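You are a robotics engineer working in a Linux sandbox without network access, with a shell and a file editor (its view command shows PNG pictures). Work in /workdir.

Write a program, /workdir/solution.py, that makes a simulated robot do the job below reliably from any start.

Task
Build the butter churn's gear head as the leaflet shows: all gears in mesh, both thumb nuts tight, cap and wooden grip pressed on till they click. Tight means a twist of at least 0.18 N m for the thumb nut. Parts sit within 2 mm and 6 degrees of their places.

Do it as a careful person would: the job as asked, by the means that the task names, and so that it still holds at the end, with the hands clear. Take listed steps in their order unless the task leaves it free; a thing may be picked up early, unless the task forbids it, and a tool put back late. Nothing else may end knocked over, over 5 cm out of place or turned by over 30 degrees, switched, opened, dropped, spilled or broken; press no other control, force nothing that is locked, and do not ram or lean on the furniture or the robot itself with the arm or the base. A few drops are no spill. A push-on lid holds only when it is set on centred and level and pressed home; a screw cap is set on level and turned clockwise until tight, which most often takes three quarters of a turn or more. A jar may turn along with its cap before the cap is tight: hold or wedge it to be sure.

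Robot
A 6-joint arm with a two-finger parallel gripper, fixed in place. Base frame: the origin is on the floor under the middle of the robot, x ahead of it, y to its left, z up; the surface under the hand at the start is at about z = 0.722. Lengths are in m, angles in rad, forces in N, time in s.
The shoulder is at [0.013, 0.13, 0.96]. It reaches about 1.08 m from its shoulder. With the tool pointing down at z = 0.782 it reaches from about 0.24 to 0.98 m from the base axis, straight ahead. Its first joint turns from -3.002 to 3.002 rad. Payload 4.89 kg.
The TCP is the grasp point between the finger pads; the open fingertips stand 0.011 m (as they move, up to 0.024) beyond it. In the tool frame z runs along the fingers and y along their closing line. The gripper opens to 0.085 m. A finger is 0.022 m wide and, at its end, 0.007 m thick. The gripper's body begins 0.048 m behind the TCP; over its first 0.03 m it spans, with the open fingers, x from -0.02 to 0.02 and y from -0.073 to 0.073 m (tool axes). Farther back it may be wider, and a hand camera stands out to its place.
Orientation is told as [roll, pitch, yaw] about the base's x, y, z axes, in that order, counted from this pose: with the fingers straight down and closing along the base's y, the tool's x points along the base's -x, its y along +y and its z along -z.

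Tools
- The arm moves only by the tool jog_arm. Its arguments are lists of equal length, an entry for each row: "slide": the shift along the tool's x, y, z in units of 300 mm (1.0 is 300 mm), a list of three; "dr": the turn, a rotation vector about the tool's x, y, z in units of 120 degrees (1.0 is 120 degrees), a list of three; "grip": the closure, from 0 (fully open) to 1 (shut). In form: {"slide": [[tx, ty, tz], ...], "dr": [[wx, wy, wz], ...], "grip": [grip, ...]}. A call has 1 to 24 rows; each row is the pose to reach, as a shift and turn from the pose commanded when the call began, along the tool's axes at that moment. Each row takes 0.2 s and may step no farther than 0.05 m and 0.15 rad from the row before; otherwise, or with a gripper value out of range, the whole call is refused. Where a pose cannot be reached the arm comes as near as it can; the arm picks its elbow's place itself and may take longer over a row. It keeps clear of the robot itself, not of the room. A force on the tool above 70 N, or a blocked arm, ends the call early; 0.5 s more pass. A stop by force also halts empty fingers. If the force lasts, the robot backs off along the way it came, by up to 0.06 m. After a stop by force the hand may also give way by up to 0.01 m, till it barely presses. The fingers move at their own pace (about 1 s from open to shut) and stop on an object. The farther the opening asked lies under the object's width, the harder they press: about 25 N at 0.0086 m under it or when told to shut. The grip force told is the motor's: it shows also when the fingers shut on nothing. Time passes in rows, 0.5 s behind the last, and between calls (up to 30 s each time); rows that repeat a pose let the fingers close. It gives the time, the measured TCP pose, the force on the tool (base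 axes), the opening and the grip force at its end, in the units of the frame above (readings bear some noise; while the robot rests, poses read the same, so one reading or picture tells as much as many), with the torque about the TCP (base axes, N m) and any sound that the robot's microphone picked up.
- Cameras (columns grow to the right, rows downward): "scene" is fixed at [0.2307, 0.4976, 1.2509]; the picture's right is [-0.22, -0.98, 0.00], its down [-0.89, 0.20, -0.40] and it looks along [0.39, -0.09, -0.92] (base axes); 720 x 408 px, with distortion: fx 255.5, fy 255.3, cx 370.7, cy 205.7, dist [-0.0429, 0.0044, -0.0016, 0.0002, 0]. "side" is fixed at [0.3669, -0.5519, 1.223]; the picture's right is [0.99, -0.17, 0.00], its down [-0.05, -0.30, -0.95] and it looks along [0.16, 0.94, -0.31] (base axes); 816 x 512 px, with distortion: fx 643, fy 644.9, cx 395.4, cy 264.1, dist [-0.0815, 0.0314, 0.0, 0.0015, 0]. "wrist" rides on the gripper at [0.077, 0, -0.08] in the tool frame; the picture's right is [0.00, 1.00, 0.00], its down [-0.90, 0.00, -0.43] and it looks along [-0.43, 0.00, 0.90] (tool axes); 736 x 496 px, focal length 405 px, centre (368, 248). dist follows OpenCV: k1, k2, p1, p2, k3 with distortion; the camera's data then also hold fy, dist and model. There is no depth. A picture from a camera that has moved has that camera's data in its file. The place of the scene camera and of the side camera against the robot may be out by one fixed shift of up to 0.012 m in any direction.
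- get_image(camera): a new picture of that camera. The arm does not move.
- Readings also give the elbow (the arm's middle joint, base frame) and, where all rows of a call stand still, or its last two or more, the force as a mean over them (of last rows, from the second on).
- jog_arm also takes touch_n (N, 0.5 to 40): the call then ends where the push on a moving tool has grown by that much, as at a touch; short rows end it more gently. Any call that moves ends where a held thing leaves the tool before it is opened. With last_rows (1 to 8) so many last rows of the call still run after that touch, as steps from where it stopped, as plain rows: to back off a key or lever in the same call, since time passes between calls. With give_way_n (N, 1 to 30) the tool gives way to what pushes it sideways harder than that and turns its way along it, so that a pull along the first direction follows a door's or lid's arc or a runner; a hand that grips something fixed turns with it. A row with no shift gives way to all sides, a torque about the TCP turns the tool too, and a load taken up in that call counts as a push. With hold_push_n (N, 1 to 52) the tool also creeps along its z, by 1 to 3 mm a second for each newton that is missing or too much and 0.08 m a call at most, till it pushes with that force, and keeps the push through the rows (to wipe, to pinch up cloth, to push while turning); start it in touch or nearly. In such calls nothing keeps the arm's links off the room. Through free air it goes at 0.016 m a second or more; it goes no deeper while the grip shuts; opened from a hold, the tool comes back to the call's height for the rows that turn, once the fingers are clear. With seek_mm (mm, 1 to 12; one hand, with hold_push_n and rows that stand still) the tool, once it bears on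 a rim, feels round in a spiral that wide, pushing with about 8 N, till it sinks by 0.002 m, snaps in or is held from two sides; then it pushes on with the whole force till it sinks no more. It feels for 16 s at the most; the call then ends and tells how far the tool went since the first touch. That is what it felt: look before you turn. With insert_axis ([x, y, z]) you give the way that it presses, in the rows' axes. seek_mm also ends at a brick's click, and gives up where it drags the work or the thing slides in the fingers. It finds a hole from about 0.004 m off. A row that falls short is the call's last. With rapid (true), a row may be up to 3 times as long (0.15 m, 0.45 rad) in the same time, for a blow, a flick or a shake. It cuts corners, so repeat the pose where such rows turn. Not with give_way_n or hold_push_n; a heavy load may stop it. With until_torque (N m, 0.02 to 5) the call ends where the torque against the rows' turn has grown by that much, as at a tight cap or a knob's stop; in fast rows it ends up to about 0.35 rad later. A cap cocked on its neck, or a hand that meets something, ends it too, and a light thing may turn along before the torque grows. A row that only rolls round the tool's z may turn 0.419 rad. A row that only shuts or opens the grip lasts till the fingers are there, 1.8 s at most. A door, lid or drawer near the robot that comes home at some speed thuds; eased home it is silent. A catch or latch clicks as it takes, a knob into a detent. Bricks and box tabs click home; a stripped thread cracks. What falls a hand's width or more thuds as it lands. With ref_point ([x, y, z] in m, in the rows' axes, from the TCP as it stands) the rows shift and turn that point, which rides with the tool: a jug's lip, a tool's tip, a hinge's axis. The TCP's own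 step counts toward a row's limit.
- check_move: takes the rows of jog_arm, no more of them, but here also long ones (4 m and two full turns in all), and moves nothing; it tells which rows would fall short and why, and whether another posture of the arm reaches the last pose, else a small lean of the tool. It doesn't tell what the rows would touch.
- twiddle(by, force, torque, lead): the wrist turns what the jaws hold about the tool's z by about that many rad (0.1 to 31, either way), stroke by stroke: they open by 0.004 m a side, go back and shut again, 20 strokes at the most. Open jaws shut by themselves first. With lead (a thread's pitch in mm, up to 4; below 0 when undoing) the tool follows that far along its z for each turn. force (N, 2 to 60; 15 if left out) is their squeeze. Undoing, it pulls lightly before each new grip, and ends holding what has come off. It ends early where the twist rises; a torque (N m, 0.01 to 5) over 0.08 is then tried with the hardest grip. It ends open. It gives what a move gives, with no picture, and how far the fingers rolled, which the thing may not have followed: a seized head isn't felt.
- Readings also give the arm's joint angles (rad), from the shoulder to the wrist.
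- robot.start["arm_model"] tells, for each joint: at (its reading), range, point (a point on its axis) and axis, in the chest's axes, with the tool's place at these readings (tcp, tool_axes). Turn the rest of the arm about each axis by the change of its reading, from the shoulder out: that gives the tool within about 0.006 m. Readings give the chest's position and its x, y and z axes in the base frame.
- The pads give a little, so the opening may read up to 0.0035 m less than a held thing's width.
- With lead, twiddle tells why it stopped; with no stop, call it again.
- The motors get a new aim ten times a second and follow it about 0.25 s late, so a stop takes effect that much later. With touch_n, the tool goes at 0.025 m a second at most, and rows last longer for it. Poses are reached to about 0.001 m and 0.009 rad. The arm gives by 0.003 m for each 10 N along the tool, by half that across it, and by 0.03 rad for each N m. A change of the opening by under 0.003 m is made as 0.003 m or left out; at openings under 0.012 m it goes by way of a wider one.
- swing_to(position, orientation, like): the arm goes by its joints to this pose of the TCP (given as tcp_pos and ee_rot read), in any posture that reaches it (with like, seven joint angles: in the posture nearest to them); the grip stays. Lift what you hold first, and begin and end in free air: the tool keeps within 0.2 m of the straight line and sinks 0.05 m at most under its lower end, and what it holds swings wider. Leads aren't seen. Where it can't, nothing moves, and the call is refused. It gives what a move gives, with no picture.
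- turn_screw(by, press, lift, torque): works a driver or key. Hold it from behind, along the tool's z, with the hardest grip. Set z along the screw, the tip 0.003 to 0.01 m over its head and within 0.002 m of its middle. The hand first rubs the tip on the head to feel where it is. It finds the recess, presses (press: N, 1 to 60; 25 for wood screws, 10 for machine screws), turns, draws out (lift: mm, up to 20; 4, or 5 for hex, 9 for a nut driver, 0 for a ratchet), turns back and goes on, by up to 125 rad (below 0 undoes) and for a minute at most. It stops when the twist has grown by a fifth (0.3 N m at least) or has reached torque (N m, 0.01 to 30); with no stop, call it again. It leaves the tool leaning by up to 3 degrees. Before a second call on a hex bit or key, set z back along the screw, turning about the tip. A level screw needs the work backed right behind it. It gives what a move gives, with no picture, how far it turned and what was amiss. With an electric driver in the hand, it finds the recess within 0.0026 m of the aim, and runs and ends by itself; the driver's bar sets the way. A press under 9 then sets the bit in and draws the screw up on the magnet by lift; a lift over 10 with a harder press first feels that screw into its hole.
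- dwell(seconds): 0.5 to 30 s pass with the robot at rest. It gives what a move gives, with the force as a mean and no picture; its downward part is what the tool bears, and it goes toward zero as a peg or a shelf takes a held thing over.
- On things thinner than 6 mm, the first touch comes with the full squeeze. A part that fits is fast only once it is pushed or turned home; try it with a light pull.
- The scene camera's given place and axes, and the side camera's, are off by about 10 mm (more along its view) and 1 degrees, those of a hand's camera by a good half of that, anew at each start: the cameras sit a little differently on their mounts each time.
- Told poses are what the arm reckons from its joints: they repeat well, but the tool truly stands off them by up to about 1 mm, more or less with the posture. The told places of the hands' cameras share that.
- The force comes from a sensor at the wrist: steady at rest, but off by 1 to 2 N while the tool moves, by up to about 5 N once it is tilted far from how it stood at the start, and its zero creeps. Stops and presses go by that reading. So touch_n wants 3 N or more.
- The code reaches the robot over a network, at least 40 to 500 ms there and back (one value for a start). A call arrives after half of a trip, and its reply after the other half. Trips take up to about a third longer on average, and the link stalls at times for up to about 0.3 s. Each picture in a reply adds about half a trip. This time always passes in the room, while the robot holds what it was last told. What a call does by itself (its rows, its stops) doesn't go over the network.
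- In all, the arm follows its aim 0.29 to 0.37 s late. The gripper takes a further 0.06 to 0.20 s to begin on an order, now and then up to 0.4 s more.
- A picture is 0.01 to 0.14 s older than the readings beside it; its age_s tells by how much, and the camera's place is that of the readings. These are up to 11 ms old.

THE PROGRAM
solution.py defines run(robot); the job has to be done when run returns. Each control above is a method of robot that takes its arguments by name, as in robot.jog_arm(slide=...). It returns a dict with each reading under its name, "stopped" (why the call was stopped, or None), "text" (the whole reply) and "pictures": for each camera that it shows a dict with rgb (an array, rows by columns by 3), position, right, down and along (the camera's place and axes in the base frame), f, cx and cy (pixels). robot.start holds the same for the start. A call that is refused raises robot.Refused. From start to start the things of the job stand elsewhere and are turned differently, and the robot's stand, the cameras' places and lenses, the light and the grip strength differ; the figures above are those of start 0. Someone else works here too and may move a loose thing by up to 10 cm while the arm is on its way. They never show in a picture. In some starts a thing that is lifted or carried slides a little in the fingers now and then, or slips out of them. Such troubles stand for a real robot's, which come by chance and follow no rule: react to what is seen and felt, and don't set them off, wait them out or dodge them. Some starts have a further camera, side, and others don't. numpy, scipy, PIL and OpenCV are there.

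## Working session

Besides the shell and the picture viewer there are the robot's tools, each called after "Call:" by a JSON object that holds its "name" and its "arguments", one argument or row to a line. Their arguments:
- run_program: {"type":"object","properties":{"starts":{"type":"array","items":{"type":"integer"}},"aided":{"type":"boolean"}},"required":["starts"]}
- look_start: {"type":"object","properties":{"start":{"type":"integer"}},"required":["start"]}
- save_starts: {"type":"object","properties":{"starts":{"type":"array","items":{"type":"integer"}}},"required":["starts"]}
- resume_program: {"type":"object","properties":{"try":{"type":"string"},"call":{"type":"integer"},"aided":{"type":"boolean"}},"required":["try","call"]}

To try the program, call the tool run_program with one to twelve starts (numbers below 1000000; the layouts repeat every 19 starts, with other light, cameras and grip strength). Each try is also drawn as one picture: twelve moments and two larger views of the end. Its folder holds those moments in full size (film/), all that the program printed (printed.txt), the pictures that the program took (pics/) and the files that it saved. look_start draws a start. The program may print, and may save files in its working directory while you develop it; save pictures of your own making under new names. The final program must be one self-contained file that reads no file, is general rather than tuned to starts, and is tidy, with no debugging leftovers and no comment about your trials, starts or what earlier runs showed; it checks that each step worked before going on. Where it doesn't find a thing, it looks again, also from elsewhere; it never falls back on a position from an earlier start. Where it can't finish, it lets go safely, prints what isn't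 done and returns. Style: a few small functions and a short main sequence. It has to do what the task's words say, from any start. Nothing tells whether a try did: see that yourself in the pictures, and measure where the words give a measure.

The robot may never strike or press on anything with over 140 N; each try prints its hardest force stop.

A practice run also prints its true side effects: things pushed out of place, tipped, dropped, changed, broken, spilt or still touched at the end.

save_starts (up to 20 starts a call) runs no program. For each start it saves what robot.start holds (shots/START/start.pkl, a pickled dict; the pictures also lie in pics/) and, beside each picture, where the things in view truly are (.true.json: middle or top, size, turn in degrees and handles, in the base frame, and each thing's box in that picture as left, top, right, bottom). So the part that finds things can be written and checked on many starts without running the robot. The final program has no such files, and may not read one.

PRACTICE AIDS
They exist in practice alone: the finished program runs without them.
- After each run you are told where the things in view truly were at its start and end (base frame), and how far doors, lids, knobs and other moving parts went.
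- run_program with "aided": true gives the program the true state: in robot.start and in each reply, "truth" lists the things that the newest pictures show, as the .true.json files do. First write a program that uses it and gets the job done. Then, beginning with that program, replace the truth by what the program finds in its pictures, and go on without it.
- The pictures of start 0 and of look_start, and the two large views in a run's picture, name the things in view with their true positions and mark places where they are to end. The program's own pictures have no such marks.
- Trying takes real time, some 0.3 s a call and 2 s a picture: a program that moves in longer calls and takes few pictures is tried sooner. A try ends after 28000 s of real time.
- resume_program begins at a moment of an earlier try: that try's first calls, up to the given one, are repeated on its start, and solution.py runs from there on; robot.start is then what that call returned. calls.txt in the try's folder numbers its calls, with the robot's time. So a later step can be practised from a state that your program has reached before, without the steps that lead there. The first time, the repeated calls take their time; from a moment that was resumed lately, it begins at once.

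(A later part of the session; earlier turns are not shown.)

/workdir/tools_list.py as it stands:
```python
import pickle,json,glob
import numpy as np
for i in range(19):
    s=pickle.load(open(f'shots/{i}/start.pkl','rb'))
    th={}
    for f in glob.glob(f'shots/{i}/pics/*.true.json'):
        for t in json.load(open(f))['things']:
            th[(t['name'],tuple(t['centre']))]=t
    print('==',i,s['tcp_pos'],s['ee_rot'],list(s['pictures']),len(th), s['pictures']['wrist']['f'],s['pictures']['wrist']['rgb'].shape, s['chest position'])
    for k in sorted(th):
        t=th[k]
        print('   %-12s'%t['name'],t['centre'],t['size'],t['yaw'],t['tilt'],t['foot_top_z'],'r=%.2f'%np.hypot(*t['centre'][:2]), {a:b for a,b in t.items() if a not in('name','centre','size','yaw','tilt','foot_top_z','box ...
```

```bash
cd /workdir; python3 tools_list.py | tail -n +171; python3 -c "
import cv2,scipy,numpy,PIL; print(cv2.__version__,scipy.__version__,numpy.__version__,PIL.__version__)"; python3 -c "import matplotlib" ; python3 -c "import sklearn"; python3 -c "import torch"; which gcc cc g++
```

```text
== 10 [0.5566, 0.067, 1.0571] [-0.002, -0.002, 0.002] ['scene', 'wrist', 'side'] 16 404.6 (496, 736, 3) [-0.0001, -0.0001, 0.96]
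   axle cap     [0.525, 0.372, 0.739] [0.022, 0.022, 0.017] 3.0 0 [0.731, 0.748] r=0.64 
   bridge       [0.759, 0.349, 0.746] [0.238, 0.038, 0.006] -45.0 0 [0.743, 0.749] r=0.84 
   collar       [0.576, 0.312, 0.738] [0.016, 0.015, 0.014] -114.0 0 [0.731, 0.745] r=0.66 
   collar       [0.595, 0.27, 0.738] [0.016, 0.015, 0.014] 163.0 0 [0.731, 0.745] r=0.65 
   crank        [0.105, 0.735, 0.749] [0.11, 0.032, 0.036] 46.0 0 [0.731, 0.767] r=0.74 
   double gear  [0.405, 0.753, 0.746] [0.059, 0.059, 0.031] -101.0 0 [0.731, 0.762] r=0.86 
   drive gear   [0.405, 0.482, 0.76] [0.074, 0.074, 0.057] 123.0 0 [0.731, 0.788] r=0.63 
   gear case    [0.566, 0.556, 0.781] [0.25, 0.104, 0.1] -21.0 0 [0.731, 0.83] r=0.79 
   pillar       [0.54, 0.243, 0.731] [0.018, 0.017, 0.032] -46.0 90 [0.719, 0.742] r=0.59 
   pillar       [0.822, 0.159, 0.747] [0.018, 0.017, 0.032] -116.0 0 [0.731, 0.763] r=0.84 
   pinion       [0.481, 0.334, 0.737] [0.034, 0.034, 0.017] 86.0 25 [0.719, 0.755] r=0.59 
   pinion       [0.777, 0.253, 0.739] [0.034, 0.034, 0.017] 37.0 0 [0.731, 0.748] r=0.82 
   thumb nut    [0.645, 0.299, 0.738] [0.027, 0.026, 0.014] -153.0 0 [0.731, 0.745] r=0.71 
   thumb nut    [0.797, 0.394, 0.738] [0.027, 0.026, 0.014] -99.0 0 [0.731, 0.745] r=0.89 
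   wide bush    [0.169, 0.695, 0.737] [0.022, 0.021, 0.011] 3.0 0 [0.731, 0.742] r=0.72 
   wooden grip  [0.319, 0.838, 0.744] [0.027, 0.027, 0.052] 129.0 86 [0.728, 0.759] r=0.90 
== 11 [0.4261, 0.3464, 1.0408] [0.0, 0.002, 0.0] ['scene', 'wrist', 'side'] 16 404.6 (496, 736, 3) [-0.0, 0.0, 0.9601]
   axle cap     [0.183, 0.633, 0.739] [0.022, 0.022, 0.017] 125.0 0 [0.731, 0.748] r=0.66 
   bridge       [0.81, 0.216, 0.746] [0.238, 0.038, 0.006] -45.0 0 [0.743, 0.749] r=0.84 
   collar       [0.695, 0.199, 0.738] [0.016, 0.015, 0.014] -153.0 0 [0.731, 0.745] r=0.72 
   collar       [0.702, 0.015, 0.73] [0.016, 0.015, 0.014] 144.0 90 [0.72, 0.74] r=0.70 
   crank        [0.334, 0.697, 0.749] [0.11, 0.032, 0.036] -136.0 0 [0.731, 0.767] r=0.77 
   double gear  [0.588, 0.517, 0.746] [0.059, 0.059, 0.031] -128.0 0 [0.731, 0.762] r=0.78 
   drive gear   [0.302, 0.507, 0.76] [0.074, 0.074, 0.057] 68.0 0 [0.731, 0.788] r=0.59 
   gear case    [0.453, 0.392, 0.779] [0.25, 0.104, 0.1] -131.0 1 [0.727, 0.831] r=0.60 
   pillar       [0.563, 0.272, 0.747] [0.018, 0.017, 0.032] 145.0 0 [0.731, 0.763] r=0.63 
   pillar       [0.717, 0.148, 0.747] [0.018, 0.017, 0.032] -9.0 0 [0.731, 0.763] r=0.73 
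   pinion       [0.577, 0.17, 0.739] [0.034, 0.034, 0.017] 154.0 0 [0.731, 0.748] r=0.60 
   pinion       [0.684, 0.443, 0.739] [0.034, 0.034, 0.017] 155.0 0 [0.731, 0.748] r=0.81 
   thumb nut    [0.772, 0.35, 0.738] [0.027, 0.026, 0.014] -12.0 0 [0.731, 0.745] r=0.85 
   thumb nut    [0.773, -0.003, 0.738] [0.027, 0.026, 0.014] -141.0 0 [0.731, 0.745] r=0.77 
   wide bush    [0.692, 0.374, 0.737] [0.022, 0.021, 0.011] -96.0 0 [0.731, 0.742] r=0.79 
   wooden grip  [0.601, 0.369, 0.744] [0.027, 0.027, 0.052] 115.0 86 [0.728, 0.759] r=0.71 
== 12 [0.5176, 0.2153, 1.008] [0.0, 0.0, 0.0] ['scene', 'wrist', 'side'] 16 404.6 (496, 736, 3) [0.0, -0.0001, 0.9599]
   axle cap     [0.729, 0.605, 0.739] [0.022, 0.022, 0.017] -53.0 0 [0.731, 0.748] r=0.95 
   bridge       [0.946, 0.294, 0.746] [0.238, 0.038, 0.006] -46.0 0 [0.743, 0.749] r=0.99 
   collar       [0.661, 0.305, 0.738] [0.016, 0.015, 0.014] 133.0 0 [0.731, 0.745] r=0.73 
   collar       [1.001, 0.318, 0.738] [0.016, 0.015, 0.014] 19.0 0 [0.731, 0.745] r=1.05 
   crank        [0.467, 0.814, 0.749] [0.11, 0.032, 0.036] 148.0 0 [0.731, 0.767] r=0.94 
   double gear  [0.578, 0.757, 0.746] [0.059, 0.059, 0.031] -143.0 0 [0.731, 0.762] r=0.95 
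   drive gear   [0.435, 0.677, 0.76] [0.074, 0.074, 0.057] 22.0 0 [0.731, 0.788] r=0.80 
   gear case    [0.609, 0.445, 0.779] [0.25, 0.104, 0.1] 55.0 1 [0.727, 0.831] r=0.75 
   pillar       [0.702, 0.337, 0.747] [0.018, 0.017, 0.032] 148.0 0 [0.731, 0.763] r=0.78 
   pillar       [0.878, 0.044, 0.731] [0.018, 0.017, 0.032] 133.0 90 [0.722, 0.74] r=0.88 
   pinion       [0.847, 0.296, 0.739] [0.034, 0.034, 0.017] -30.0 0 [0.731, 0.748] r=0.90 
   pinion       [0.953, 0.059, 0.739] [0.034, 0.034, 0.017] 153.0 0 [0.731, 0.748] r=0.95 
   thumb nut    [0.937, 0.207, 0.738] [0.027, 0.026, 0.014] -172.0 0 [0.731, 0.745] r=0.96 
   thumb nut    [1.04, 0.161, 0.738] [0.027, 0.026, 0.014] -52.0 0 [0.731, 0.745] r=1.05 
   wide bush    [0.78, 0.51, 0.737] [0.022, 0.021, 0.011] -33.0 0 [0.731, 0.742] r=0.93 
   wooden grip  [0.689, 0.656, 0.744] [0.027, 0.027, 0.052] 125.0 86 [0.728, 0.759] r=0.95 
== 13 [0.1956, 0.4817, 1.0152] [0.0, 0.0, -0.002] ['scene', 'wrist', 'side'] 16 404.6 (496, 736, 3) [0.0, 0.0, 0.96]
   axle cap     [0.255, 0.649, 0.739] [0.022, 0.022, 0.017] -84.0 0 [0.731, 0.748] r=0.70 
   bridge       [0.791, 0.31, 0.746] [0.238, 0.038, 0.006] -44.0 0 [0.743, 0.749] r=0.85 
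   collar       [0.644, 0.179, 0.738] [0.016, 0.015, 0.014] -113.0 0 [0.731, 0.745] r=0.67 
   collar       [0.809, 0.183, 0.738] [0.016, 0.015, 0.014] 112.0 0 [0.731, 0.745] r=0.83 
   crank        [0.355, 0.724, 0.749] [0.11, 0.032, 0.036] 73.0 0 [0.731, 0.767] r=0.81 
   double gear  [0.476, 0.566, 0.746] [0.059, 0.059, 0.031] 33.0 0 [0.731, 0.762] r=0.74 
   drive gear   [0.187, 0.737, 0.76] [0.074, 0.074, 0.057] 102.0 0 [0.731, 0.788] r=0.76 
   gear case    [0.609, 0.393, 0.781] [0.25, 0.104, 0.1] -135.0 0 [0.731, 0.83] r=0.72 
   pillar       [0.476, 0.478, 0.747] [0.018, 0.017, 0.032] 22.0 0 [0.731, 0.763] r=0.67 
   pillar       [0.504, 0.422, 0.747] [0.018, 0.017, 0.032] -106.0 0 [0.731, 0.763] r=0.66 
   pinion       [0.784, 0.136, 0.739] [0.034, 0.034, 0.017] -20.0 0 [0.731, 0.748] r=0.80 
   pinion       [0.811, 0.399, 0.739] [0.034, 0.034, 0.017] 159.0 0 [0.731, 0.748] r=0.90 
   thumb nut    [0.716, 0.091, 0.732] [0.027, 0.026, 0.014] -132.0 42 [0.718, 0.747] r=0.72 
   thumb nut    [0.865, 0.343, 0.738] [0.027, 0.026, 0.014] 158.0 0 [0.731, 0.745] r=0.93 
   wide bush    [0.312, 0.527, 0.737] [0.022, 0.021, 0.011] 85.0 0 [0.731, 0.742] r=0.61 
   wooden grip  [0.415, 0.485, 0.744] [0.027, 0.027, 0.052] 138.0 86 [0.728, 0.759] r=0.64 
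== 14 [0.3421, 0.4831, 1.0628] [0.0, 0.0, 0.0] ['scene', 'wrist', 'side'] 16 404.6 (496, 736, 3) [-0.0001, 0.0, 0.96]
   axle cap     [0.569, 0.392, 0.739] [0.022, 0.022, 0.017] 4.0 0 [0.731, 0.748] r=0.69 
   bridge       [0.957, 0.293, 0.746] [0.238, 0.038, 0.006] -43.0 0 [0.743, 0.749] r=1.00 
   collar       [0.732, 0.298, 0.738] [0.016, 0.015, 0.014] -20.0 0 [0.731, 0.745] r=0.79 
   collar       [0.905, 0.079, 0.738] [0.016, 0.015, 0.014] 156.0 0 [0.731, 0.745] r=0.91 
   crank        [0.445, 0.67, 0.749] [0.11, 0.032, 0.036] 70.0 0 [0.731, 0.767] r=0.80 
   double gear  [0.448, 0.503, 0.746] [0.059, 0.059, 0.031] 29.0 0 [0.731, 0.762] r=0.67 
   drive gear   [0.318, 0.71, 0.76] [0.074, 0.074, 0.057] 171.0 0 [0.731, 0.788] r=0.78 
   gear case    [0.718, 0.461, 0.781] [0.25, 0.104, 0.1] -43.0 0 [0.731, 0.83] r=0.85 
   pillar       [0.766, 0.528, 0.747] [0.018, 0.017, 0.032] -57.0 0 [0.731, 0.763] r=0.93 
   pillar       [0.971, 0.048, 0.747] [0.018, 0.017, 0.032] 96.0 0 [0.731, 0.763] r=0.97 
   pinion       [0.669, 0.389, 0.739] [0.034, 0.034, 0.017] 29.0 0 [0.731, 0.748] r=0.77 
   pinion       [0.877, 0.485, 0.739] [0.034, 0.034, 0.017] -98.0 0 [0.731, 0.748] r=1.00 
   thumb nut    [0.813, 0.161, 0.738] [0.027, 0.026, 0.014] 111.0 0 [0.731, 0.745] r=0.83 
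   thumb nut    [1.033, 0.143, 0.738] [0.027, 0.026, 0.014] 19.0 0 [0.731, 0.745] r=1.04 
   wide bush    [0.599, 0.446, 0.737] [0.022, 0.021, 0.011] -67.0 0 [0.731, 0.742] r=0.75 
   wooden grip  [0.572, 0.683, 0.744] [0.027, 0.027, 0.052] -7.0 86 [0.728, 0.759] r=0.89 
== 15 [0.4555, 0.3587, 1.0402] [0.0, 0.0, 0.0] ['scene', 'wrist', 'side'] 16 404.6 (496, 736, 3) [-0.0001, -0.0001, 0.96]
   axle cap     [0.557, 0.533, 0.739] [0.022, 0.022, 0.017] -27.0 0 [0.731, 0.748] r=0.77 
   bridge       [0.843, 0.199, 0.746] [0.238, 0.038, 0.006] -45.0 0 [0.743, 0.749] r=0.87 
   collar       [0.676, 0.231, 0.738] [0.016, 0.015, 0.014] 26.0 0 [0.731, 0.745] r=0.71 
   collar       [0.783, -0.042, 0.729] [0.016, 0.015, 0.014] 154.0 0 [0.722, 0.736] r=0.78 
   crank        [0.47, 0.668, 0.749] [0.11, 0.032, 0.036] -58.0 0 [0.731, 0.767] r=0.82 
   double gear  [0.391, 0.541, 0.746] [0.059, 0.059, 0.031] -142.0 0 [0.731, 0.762] r=0.67 
   drive gear   [0.213, 0.608, 0.76] [0.074, 0.074, 0.057] 69.0 0 [0.731, 0.788] r=0.64 
   gear case    [0.513, 0.304, 0.781] [0.25, 0.104, 0.1] -47.0 0 [0.731, 0.83] r=0.60 
   pillar       [0.623, 0.094, 0.731] [0.018, 0.017, 0.032] -46.0 90 [0.718, 0.743] r=0.63 
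   pillar       [0.666, 0.168, 0.747] [0.018, 0.017, 0.032] 158.0 0 [0.731, 0.763] r=0.69 
   pinion       [0.723, 0.02, 0.736] [0.034, 0.034, 0.017] 161.0 20 [0.72, 0.752] r=0.72 
   pinion       [0.781, 0.136, 0.739] [0.034, 0.034, 0.017] -57.0 0 [0.731, 0.748] r=0.79 
   thumb nut    [0.818, 0.0, 0.738] [0.027, 0.026, 0.014] 172.0 0 [0.731, 0.745] r=0.82 
   thumb nut    [0.877, 0.264, 0.738] [0.027, 0.026, 0.014] -54.0 0 [0.731, 0.745] r=0.92 
   wide bush    [0.34, 0.706, 0.737] [0.022, 0.021, 0.011] 5.0 0 [0.731, 0.742] r=0.78 
   wooden grip  [0.44, 0.615, 0.744] [0.027, 0.027, 0.052] -59.0 86 [0.728, 0.759] r=0.76 
== 16 [0.1255, 0.5483, 1.008] [-0.001, 0.0, 0.0] ['scene', 'wrist', 'side'] 16 404.6 (496, 736, 3) [0.0001, -0.0001, 0.9598]
   axle cap     [0.701, 0.66, 0.739] [0.022, 0.022, 0.017] -166.0 0 [0.731, 0.748] r=0.96 
   bridge       [0.858, 0.403, 0.746] [0.238, 0.038, 0.006] -45.0 0 [0.743, 0.749] r=0.95 
   collar       [0.569, 0.379, 0.729] [0.016, 0.015, 0.014] 96.0 0 [0.722, 0.736] r=0.68 
   collar       [0.767, 0.244, 0.738] [0.016, 0.015, 0.014] 17.0 0 [0.731, 0.745] r=0.80 
   crank        [0.374, 0.728, 0.749] [0.11, 0.032, 0.036] -160.0 0 [0.731, 0.767] r=0.82 
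   double gear  [0.459, 0.578, 0.746] [0.059, 0.059, 0.031] 42.0 0 [0.731, 0.762] r=0.74 
   drive gear   [0.264, 0.786, 0.76] [0.074, 0.074, 0.057] -63.0 0 [0.731, 0.788] r=0.83 
   gear case    [0.624, 0.58, 0.781] [0.25, 0.104, 0.1] -45.0 0 [0.731, 0.83] r=0.85 
   pillar       [0.521, 0.547, 0.747] [0.018, 0.017, 0.032] 20.0 0 [0.731, 0.763] r=0.76 
   pillar       [0.825, 0.56, 0.747] [0.018, 0.017, 0.032] 57.0 0 [0.731, 0.763] r=1.00 
   pinion       [0.695, 0.417, 0.739] [0.034, 0.034, 0.017] -98.0 0 [0.731, 0.748] r=0.81 
   pinion       [0.889, 0.482, 0.739] [0.034, 0.034, 0.017] 42.0 0 [0.731, 0.748] r=1.01 
   thumb nut    [0.617, 0.411, 0.738] [0.027, 0.026, 0.014] -168.0 0 [0.731, 0.745] r=0.74 
   thumb nut    [0.862, 0.232, 0.738] [0.027, 0.026, 0.014] 125.0 0 [0.731, 0.745] r=0.89 
   wide bush    [0.567, 0.497, 0.737] [0.022, 0.021, 0.011] -162.0 0 [0.731, 0.742] r=0.75 
   wooden grip  [0.479, 0.681, 0.744] [0.027, 0.027, 0.052] -74.0 86 [0.728, 0.759] r=0.83 
== 17 [0.3689, 0.5124, 0.9828] [0.0, 0.002, 0.0] ['scene', 'wrist', 'side'] 16 404.6 (496, 736, 3) [0.0003, 0.0, 0.9601]
   axle cap     [0.459, 0.682, 0.739] [0.022, 0.022, 0.017] 78.0 0 [0.731, 0.748] r=0.82 
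   bridge       [0.889, 0.298, 0.746] [0.238, 0.038, 0.006] -45.0 0 [0.743, 0.749] r=0.94 
   collar       [0.635, 0.338, 0.738] [0.016, 0.015, 0.014] -163.0 0 [0.731, 0.745] r=0.72 
   collar       [0.938, 0.386, 0.738] [0.016, 0.015, 0.014] -1.0 0 [0.731, 0.745] r=1.01 
   crank        [0.418, 0.802, 0.749] [0.11, 0.032, 0.036] -138.0 0 [0.731, 0.767] r=0.90 
   double gear  [0.412, 0.591, 0.746] [0.059, 0.059, 0.031] -111.0 0 [0.731, 0.762] r=0.72 
   drive gear   [0.311, 0.645, 0.76] [0.074, 0.074, 0.057] 77.0 0 [0.731, 0.788] r=0.72 
   gear case    [0.671, 0.539, 0.781] [0.25, 0.104, 0.1] 140.0 0 [0.731, 0.83] r=0.86 
   pillar       [0.871, 0.129, 0.747] [0.018, 0.017, 0.032] -167.0 0 [0.731, 0.763] r=0.88 
   pillar       [0.876, 0.407, 0.747] [0.018, 0.017, 0.032] 60.0 0 [0.731, 0.763] r=0.97 
   pinion       [0.489, 0.387, 0.735] [0.034, 0.034, 0.017] 87.0 16 [0.721, 0.749] r=0.62 
   pinion       [0.728, 0.337, 0.739] [0.034, 0.034, 0.017] -127.0 0 [0.731, 0.748] r=0.80 
   thumb nut    [0.802, 0.176, 0.738] [0.027, 0.026, 0.014] 57.0 0 [0.731, 0.745] r=0.82 
   thumb nut    [0.968, 0.326, 0.738] [0.027, 0.026, 0.014] -146.0 0 [0.731, 0.745] r=1.02 
   wide bush    [0.374, 0.731, 0.737] [0.022, 0.021, 0.011] 40.0 0 [0.731, 0.742] r=0.82 
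   wooden grip  [0.51, 0.76, 0.744] [0.027, 0.027, 0.052] 12.0 86 [0.728, 0.759] r=0.92 
== 18 [0.3685, 0.2905, 1.0724] [0.0, 0.0, 0.0] ['scene', 'wrist', 'side'] 16 404.6 (496, 736, 3) [0.0001, -0.0, 0.9599]
   axle cap     [0.535, 0.389, 0.739] [0.022, 0.022, 0.017] -46.0 0 [0.731, 0.748] r=0.66 
   bridge       [0.847, 0.263, 0.746] [0.238, 0.038, 0.006] -44.0 0 [0.743, 0.749] r=0.89 
   collar       [0.564, 0.266, 0.738] [0.016, 0.015, 0.014] -168.0 0 [0.731, 0.745] r=0.62 
   collar       [0.906, 0.105, 0.738] [0.016, 0.015, 0.014] -60.0 0 [0.731, 0.745] r=0.91 
   crank        [0.422, 0.717, 0.749] [0.11, 0.032, 0.036] 163.0 0 [0.731, 0.767] r=0.83 
   double gear  [0.47, 0.356, 0.746] [0.059, 0.059, 0.031] -20.0 0 [0.731, 0.762] r=0.59 
   drive gear   [0.248, 0.6, 0.76] [0.074, 0.074, 0.057] -179.0 0 [0.731, 0.788] r=0.65 
   gear case    [0.61, 0.435, 0.781] [0.25, 0.104, 0.1] -44.0 0 [0.731, 0.83] r=0.75 
   pillar       [0.586, 0.563, 0.747] [0.018, 0.017, 0.032] 165.0 0 [0.731, 0.763] r=0.81 
   pillar       [0.808, 0.03, 0.747] [0.018, 0.017, 0.032] -125.0 0 [0.731, 0.763] r=0.81 
   pinion       [0.641, 0.522, 0.739] [0.034, 0.034, 0.017] 43.0 0 [0.731, 0.748] r=0.83 
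   pinion       [0.727, 0.466, 0.739] [0.034, 0.034, 0.017] -128.0 0 [0.731, 0.748] r=0.86 
   thumb nut    [0.637, 0.169, 0.735] [0.027, 0.026, 0.014] 129.0 90 [0.722, 0.748] r=0.66 
   thumb nut    [0.869, 0.084, 0.738] [0.027, 0.026, 0.014] -27.0 0 [0.731, 0.745] r=0.87 
   wide bush    [0.442, 0.468, 0.737] [0.022, 0.021, 0.011] 31.0 0 [0.731, 0.742] r=0.64 
   wooden grip  [0.548, 0.648, 0.744] [0.027, 0.027, 0.052] -8.0 86 [0.728, 0.759] r=0.85 
4.12.0 1.16.1 2.3.5 12.3.0Traceback (most recent call last):
  File "<string>", line 1, in <module>
    import matplotlib
ModuleNotFoundError: No module named 'matplotlib'
Traceback (most recent call last):
  File "<string>", line 1, in <module>
    import sklearn
ModuleNotFoundError: No module named 'sklearn'
Traceback (most recent call last):
  File "<string>", line 1, in <module>
    import torch
ModuleNotFoundError: No module named 'torch'
which: no gcc in (/usr/local/sbin:/usr/local/bin:/usr/sbin:/usr/bin:/sbin:/bin)
which: no cc in (/usr/local/sbin:/usr/local/bin:/usr/sbin:/usr/bin:/sbin:/bin)
which: no g++ in (/usr/local/sbin:/usr/local/bin:/usr/sbin:/usr/bin:/sbin:/bin)
```

```bash
cd /workdir; python3 -c "
import pickle,cv2,numpy as np
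for cam in ['scene','side','wrist']:
    ims=[]
    for i in range(19):
        s=pickle.load(open(f'shots/{i}/start.pkl','rb'))
        p=s['pictures'][cam]
        ims.append(cv2.resize(p['rgb'][...,::-1],(480,300),interpolation=cv2.INTER_AREA))
        if cam!='wrist': print(cam,i,p['position'],p['along'],p['f'],p['rgb'].shape)
        else: print(cam,i,p['position']-np.array(s['tcp_pos']),p['along'],p['f'],p['cx'],p['cy'],p.get('dist'))
    ims.append(ims[0]*0)
    cv2.imwrite(f'pics/all_{cam}.png',np.vstack([np.hstack(ims[j*4:j*4+4]) for j in range(5)]))
"
```

```text
scene 0 [0.2307 0.4976 1.2509] [ 0.3925 -0.089  -0.9154] 255.5 (408, 720, 3)
scene 1 [ 0.2407 -0.6341  1.4285] [ 0.7642  0.587  -0.2671] 341.3 (408, 720, 3)
scene 2 [0.4    0.6403 1.4104] [ 4.000e-04 -3.588e-01 -9.334e-01] 308.8 (408, 720, 3)
scene 3 [ 0.2272 -0.624   1.2716] [ 0.2646  0.9573 -0.1166] 322.6 (408, 720, 3)
scene 4 [0.0672 0.6469 1.2551] [ 0.6375 -0.1143 -0.7619] 325.1 (408, 720, 3)
scene 5 [ 0.0701 -0.4872  1.4229] [ 0.7439  0.4722 -0.4729] 336.9 (408, 720, 3)
scene 6 [0.2309 0.4976 1.411 ] [ 0.3994 -0.0892 -0.9124] 319.6 (408, 720, 3)
scene 7 [0.2222 0.6411 1.4103] [ 0.084  -0.327  -0.9413] 313.2 (408, 720, 3)
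scene 8 [ 0.064 -0.484  1.419] [ 0.5193  0.5888 -0.6194] 346.4 (408, 720, 3)
scene 9 [0.3967 0.6405 1.2496] [-0.1194 -0.3518 -0.9284] 253.9 (408, 720, 3)
scene 10 [0.3988 0.6475 1.2488] [-0.0461 -0.0928 -0.9946] 253.9 (408, 720, 3)
scene 11 [ 0.2095 -0.6331  1.4173] [-0.3846  0.6212 -0.6828] 253.9 (408, 720, 3)
scene 12 [0.4146 0.6507 1.4129] [ 0.5407  0.0245 -0.8409] 253.9 (408, 720, 3)
scene 13 [ 0.2296 -0.6292  1.2612] [ 0.3538  0.7663 -0.5362] 303.8 (408, 720, 3)
scene 14 [ 0.0643 -0.6321  1.2602] [ 0.5261  0.6603 -0.5359] 287.0 (408, 720, 3)
scene 15 [ 0.235  -0.485   1.4189] [ 0.556   0.5518 -0.6216] 352.7 (408, 720, 3)
scene 16 [ 0.4046 -0.4748  1.4258] [ 0.1715  0.9282 -0.3301] 373.2 (408, 720, 3)
scene 17 [ 0.2396 -0.4859  1.4236] [ 0.7263  0.5213 -0.4481] 329.2 (408, 720, 3)
scene 18 [0.2284 0.4958 1.2494] [ 0.3112 -0.154  -0.9378] 253.9 (408, 720, 3)
side 0 [ 0.3669 -0.5519  1.223 ] [ 0.1639  0.9378 -0.3061] 643.0 (512, 816, 3)
side 1 [ 0.6326 -0.5942  1.4892] [-0.001   0.8639 -0.5037] 531.9 (512, 816, 3)
side 2 [ 0.3096 -0.65    1.1511] [ 0.1584  0.9476 -0.2775] 640.8 (512, 816, 3)
side 3 [ 0.7617 -0.8429  1.5318] [-0.1163  0.891  -0.4388] 643.0 (512, 816, 3)
side 4 [ 0.4736 -0.5285  1.4591] [ 0.1179  0.8715 -0.4761] 580.1 (512, 816, 3)
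side 5 [ 0.2806 -0.7023  1.2272] [ 0.1701  0.9367 -0.3059] 643.0 (512, 816, 3)
side 6 [ 0.5087 -0.614   1.1979] [ 0.011   0.9474 -0.32  ] 643.0 (512, 816, 3)
side 7 [ 0.9815 -0.4788  1.148 ] [-0.3753  0.8594 -0.3472] 574.4 (512, 816, 3)
side 8 [ 0.1852 -0.6398  1.187 ] [ 0.2344  0.9346 -0.2676] 622.1 (512, 816, 3)
side 9 [ 0.9824 -0.4023  1.1838] [-0.4684  0.8078 -0.3579] 582.6 (512, 816, 3)
side 10 [ 0.7666 -0.7575  1.5555] [-0.1868  0.8776 -0.4415] 643.0 (512, 816, 3)
side 11 [ 0.2473 -0.6973  1.1909] [ 0.1848  0.9384 -0.2919] 643.0 (512, 816, 3)
side 12 [ 0.9326 -0.8469  1.4791] [-0.1591  0.897  -0.4124] 643.0 (512, 816, 3)
side 13 [ 0.1363 -0.3927  1.681 ] [ 0.2119  0.7645 -0.6087] 510.5 (512, 816, 3)
side 14 [ 0.3886 -0.6655  1.1662] [ 0.2159  0.9414 -0.2592] 620.1 (512, 816, 3)
side 15 [ 0.8061 -0.594   1.178 ] [-0.2201  0.9007 -0.3747] 599.9 (512, 816, 3)
side 16 [ 0.3103 -0.6182  1.9098] [ 0.0953  0.8055 -0.5849] 629.2 (512, 816, 3)
side 17 [ 1.1448 -0.6806  1.2658] [-0.4016  0.8641 -0.3035] 643.0 (512, 816, 3)
side 18 [ 0.8416 -0.5269  1.1962] [-0.2037  0.9102 -0.3606] 585.2 (512, 816, 3)
wrist 0 [-0.0757 -0.0009  0.08  ] [ 0.4333 -0.0011 -0.9013] 404.6 368.0 248.0 None
wrist 1 [-0.0755 -0.0006  0.0803] [ 0.4286  0.0011 -0.9035] 404.6 368.0 248.0 None
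wrist 2 [-0.0771  0.0017  0.0802] [ 0.4301  0.0019 -0.9028] 404.6 368.0 248.0 None
wrist 3 [-0.0778 -0.0015  0.08  ] [ 4.309e-01  7.000e-04 -9.023e-01] 404.6 368.0 248.0 None
wrist 4 [-0.0781  0.0014  0.0802] [ 4.316e-01 -6.000e-04 -9.021e-01] 404.6 368.0 248.0 None
wrist 5 [-0.0777  0.0017  0.0802] [ 4.315e-01  6.000e-04 -9.021e-01] 404.6 368.0 248.0 None
wrist 6 [-0.0766  0.0004  0.08  ] [ 0.4269 -0.0013 -0.9043] 404.6 368.0 248.0 None
wrist 7 [-0.076  -0.0015  0.0801] [ 0.4303 -0.0022 -0.9027] 404.6 368.0 248.0 None
wrist 8 [-0.0779 -0.0008  0.0799] [ 4.298e-01 -1.000e-04 -9.030e-01] 404.6 368.0 248.0 None
wrist 9 [-0.0781 -0.0009  0.08  ] [ 4.290e-01 -6.000e-04 -9.033e-01] 404.6 368.0 248.0 None
wrist 10 [-0.0757  0.0006  0.0799] [ 0.4325 -0.0014 -0.9016] 404.6 368.0 248.0 None
wrist 11 [-0.0762 -0.0011  0.0802] [ 0.429   0.002  -0.9033] 404.6 368.0 248.0 None
wrist 12 [-0.0771  0.0014  0.0799] [ 4.293e-01 -2.000e-04 -9.032e-01] 404.6 368.0 248.0 None
wrist 13 [-0.0759 -0.0011  0.0802] [ 0.4306 -0.001  -0.9025] 404.6 368.0 248.0 None
wrist 14 [-0.0778 -0.0016  0.0801] [ 4.309e-01  1.000e-04 -9.024e-01] 404.6 368.0 248.0 None
wrist 15 [-0.0777 -0.0006  0.0798] [ 4.299e-01 -4.000e-04 -9.029e-01] 404.6 368.0 248.0 None
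wrist 16 [-0.0756  0.0006  0.0804] [ 0.4293  0.0015 -0.9032] 404.6 368.0 248.0 None
wrist 17 [-0.0773 -0.0018  0.08  ] [ 0.4294  0.0018 -0.9031] 404.6 368.0 248.0 None
wrist 18 [-0.076  -0.0014  0.0802] [ 4.300e-01 -5.000e-04 -9.028e-01] 404.6 368.0 248.0 None
```

View /workdir/pics/all_wrist.png

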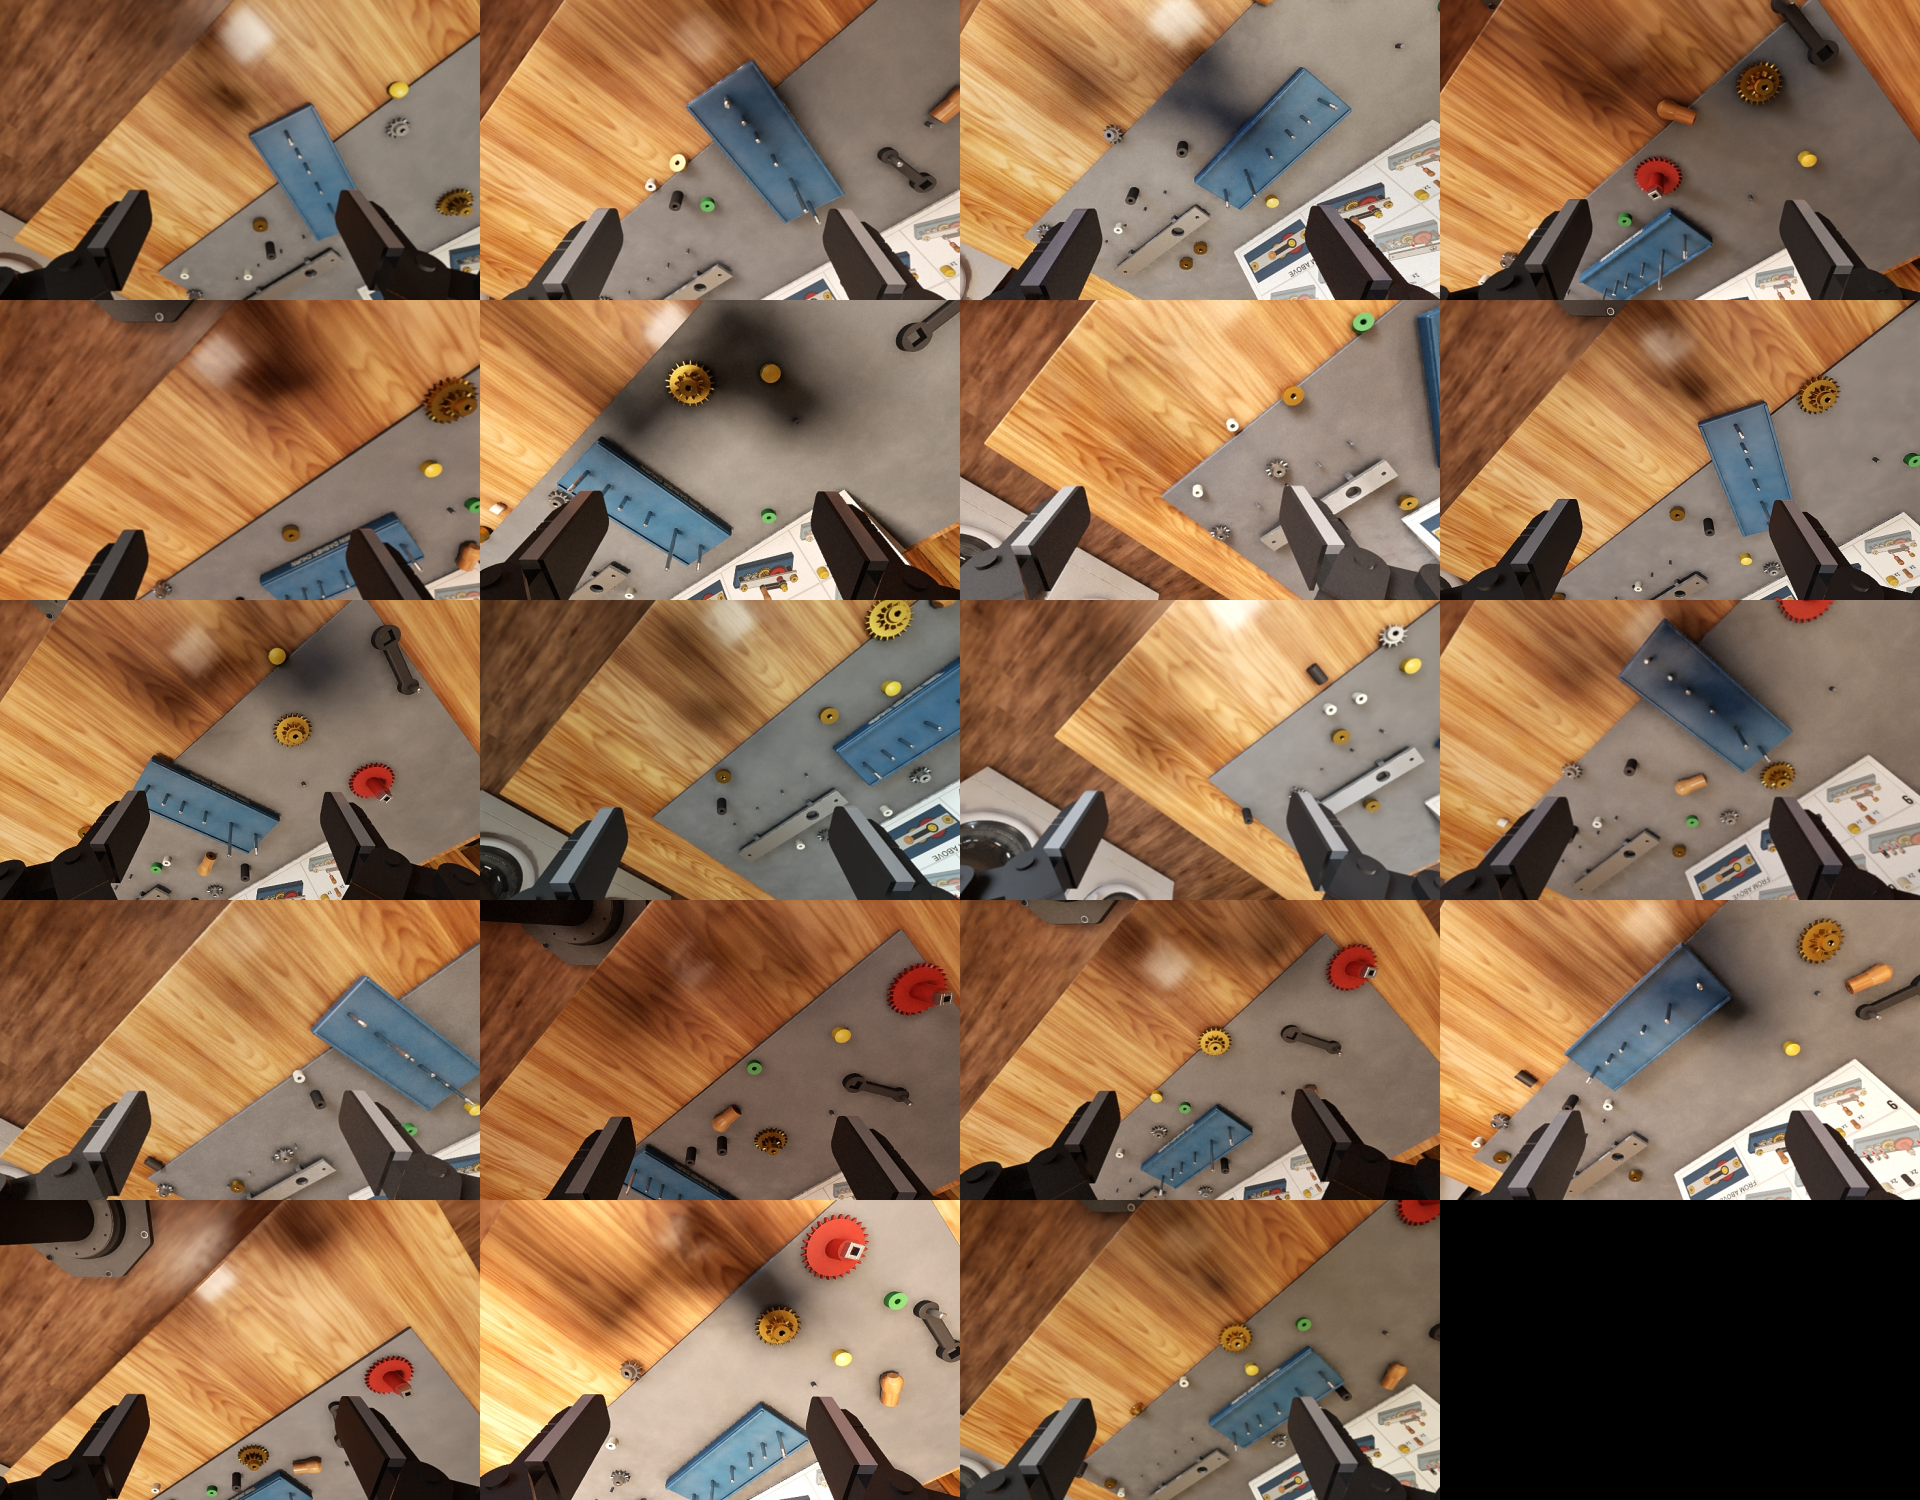

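View /workdir/pics/all_scene.png

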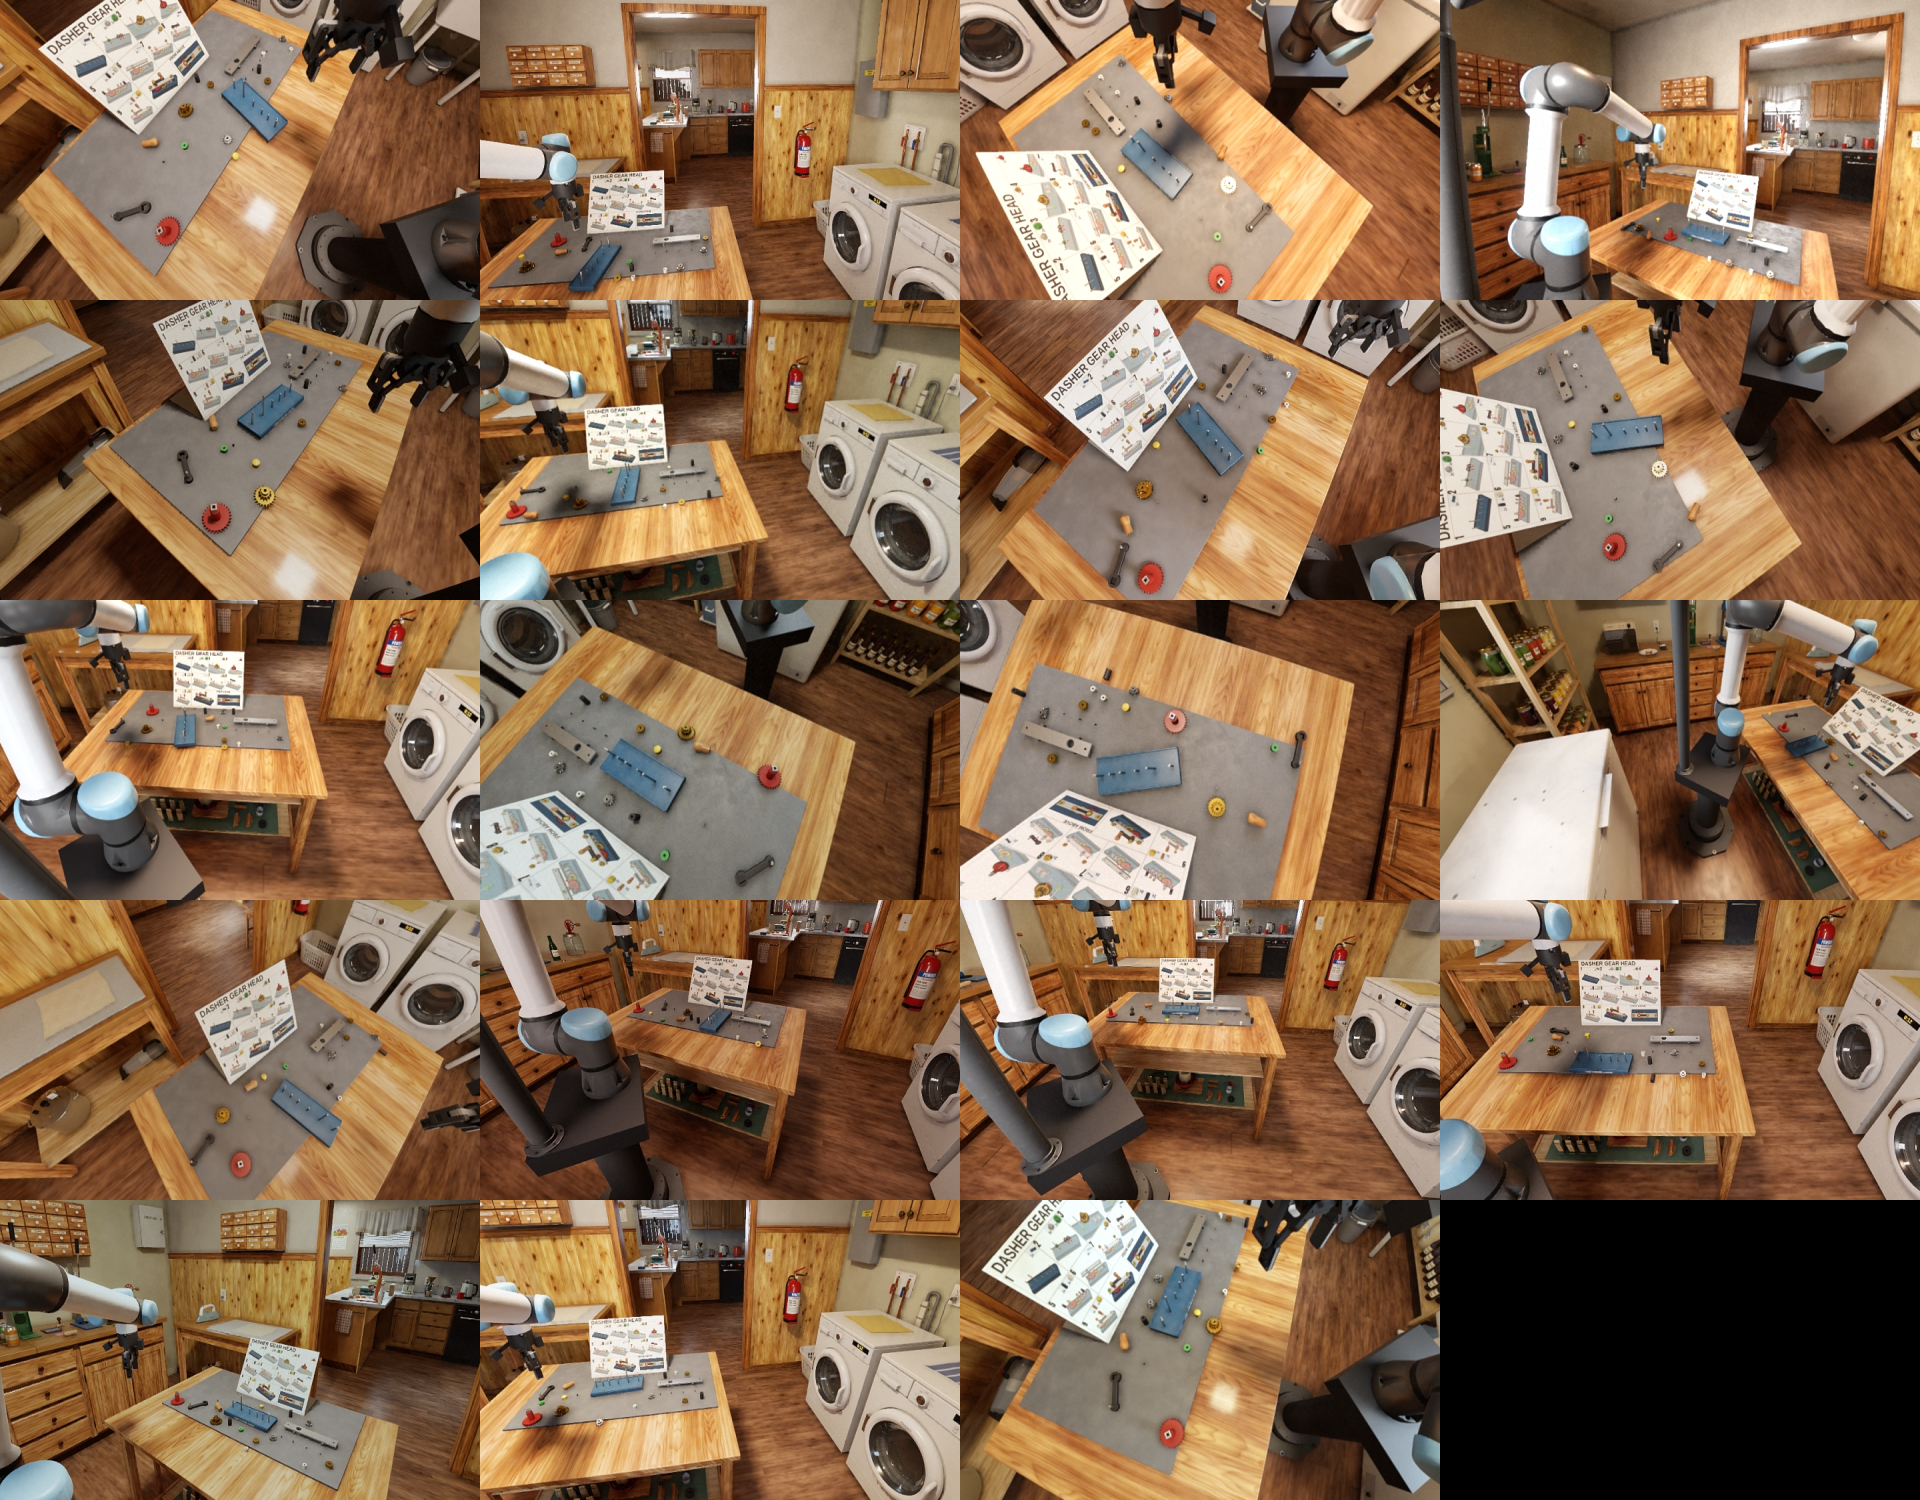

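```bash
cd /workdir; mkdir -p dev; cat > dev/geo.py <<'E'
import numpy as np, cv2
def ray(p,u,v):
    K=np.array([[p['f'],0,p['cx']],[0,p.get('fy',p['f']),p['cy']],[0,0,1]])
    x,y=cv2.undistortPoints(np.array([[[u,v]]],float),K,np.array(p.get('dist',[0]*5),float))[0,0]
    d=x*np.array(p['right'])+y*np.array(p['down'])+np.array(p['along'])
    return np.array(p['position']),d/np.linalg.norm(d)
def onz(p,u,v,z):
    o,d=ray(p,u,v); return o+d*(z-o[2])/d[2]
def tri(rays):
    A=np.zeros((3,3));b=np.zeros(3)
    for o,d in rays:
        M=np.eye(3)-np.outer(d,d);A+=M;b+=M@o
    return np.linalg.solve(A,b)
E
python3 -c "
import sys;sys.path.insert(0,'dev')
from geo import *
import pickle
s=pickle.load(open('shots/0/start.pkl','rb'));P=s['pictures']
print(onz(P['scene'],196,176,.731),onz(P['scene'],330,62,.731))
print(onz(P['side'],400,277,.731),onz(P['side'],561,318,.731))
print(tri([ray(P['scene'],58,62),ray(P['side'],427,153)]))
for u,v in [(76,228),(235,373),(318,14),(447,42)]: print(onz(P['scene'],u,v,.731))
"

```

```text
[0.62135798 0.83773692 0.731     ] [0.94040572 0.46205022 0.731     ]
[0.623978   0.85616646 0.731     ] [0.89495318 0.55413401 0.731     ]
[0.69040906 0.89830882 1.00640834]
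[0.54571639 1.10882454 0.731     ]
[0.19053586 0.7530268  0.731     ]
[1.19464514 0.46467081 0.731     ]
[0.95383835 0.08508234 0.731     ]
```

```bash
cd /workdir; cat > solution.py <<'E'
import numpy as np, time, cv2
from scipy.spatial.transform import Rotation as Rot
R0=np.diag([-1.,1,-1])
def Rof(rpy): return Rot.from_euler('xyz',rpy).as_matrix()@R0
def run(robot):
    print([a for a in dir(robot) if not a.startswith('_')])
    t=time.time()
    r=robot.jog_arm(slide=[[0,0,-0.05]],dr=[[0,0,0]],grip=[0])
    print(time.time()-t, r['text'], list(r), list(r['pictures']))
    c=np.array([0.79,0.73,0.87]); a=np.array([.707,.707,0]); l=np.array([-.707,.707,0])
    k=0
    for side,up,dist in [(0,0,0.33),(0.1,0.06,0.2),(-0.1,0.06,0.2),(0.1,-0.04,0.22),(-0.1,-0.04,0.22)]:
        pitch=-np.radians(38); yaw=np.pi/4
        R=Rof([0,pitch,yaw])
        along=R@np.array([-0.43,0,0.9])
        cam=c+side*l+np.array([0,0,up+0.04])-along*dist
        p=cam-R@np.array([0.077,0,-0.08])
        t=time.time()
        try:
            r=robot.swing_to(position=p.tolist(),orientation=[0,pitch,yaw])
        except robot.Refused as e:
            print('refused',e); continue
        print(time.time()-t,p,r['text'])
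        t=time.time()
        r=robot.get_image(camera='wrist')
        print(time.time()-t,r['text'],list(r))
        cv2.imwrite(f'leaf{k}.png',r['pictures']['wrist']['rgb'][::-1,::-1,::-1]);k+=1
E
```

```text
(no output)
```

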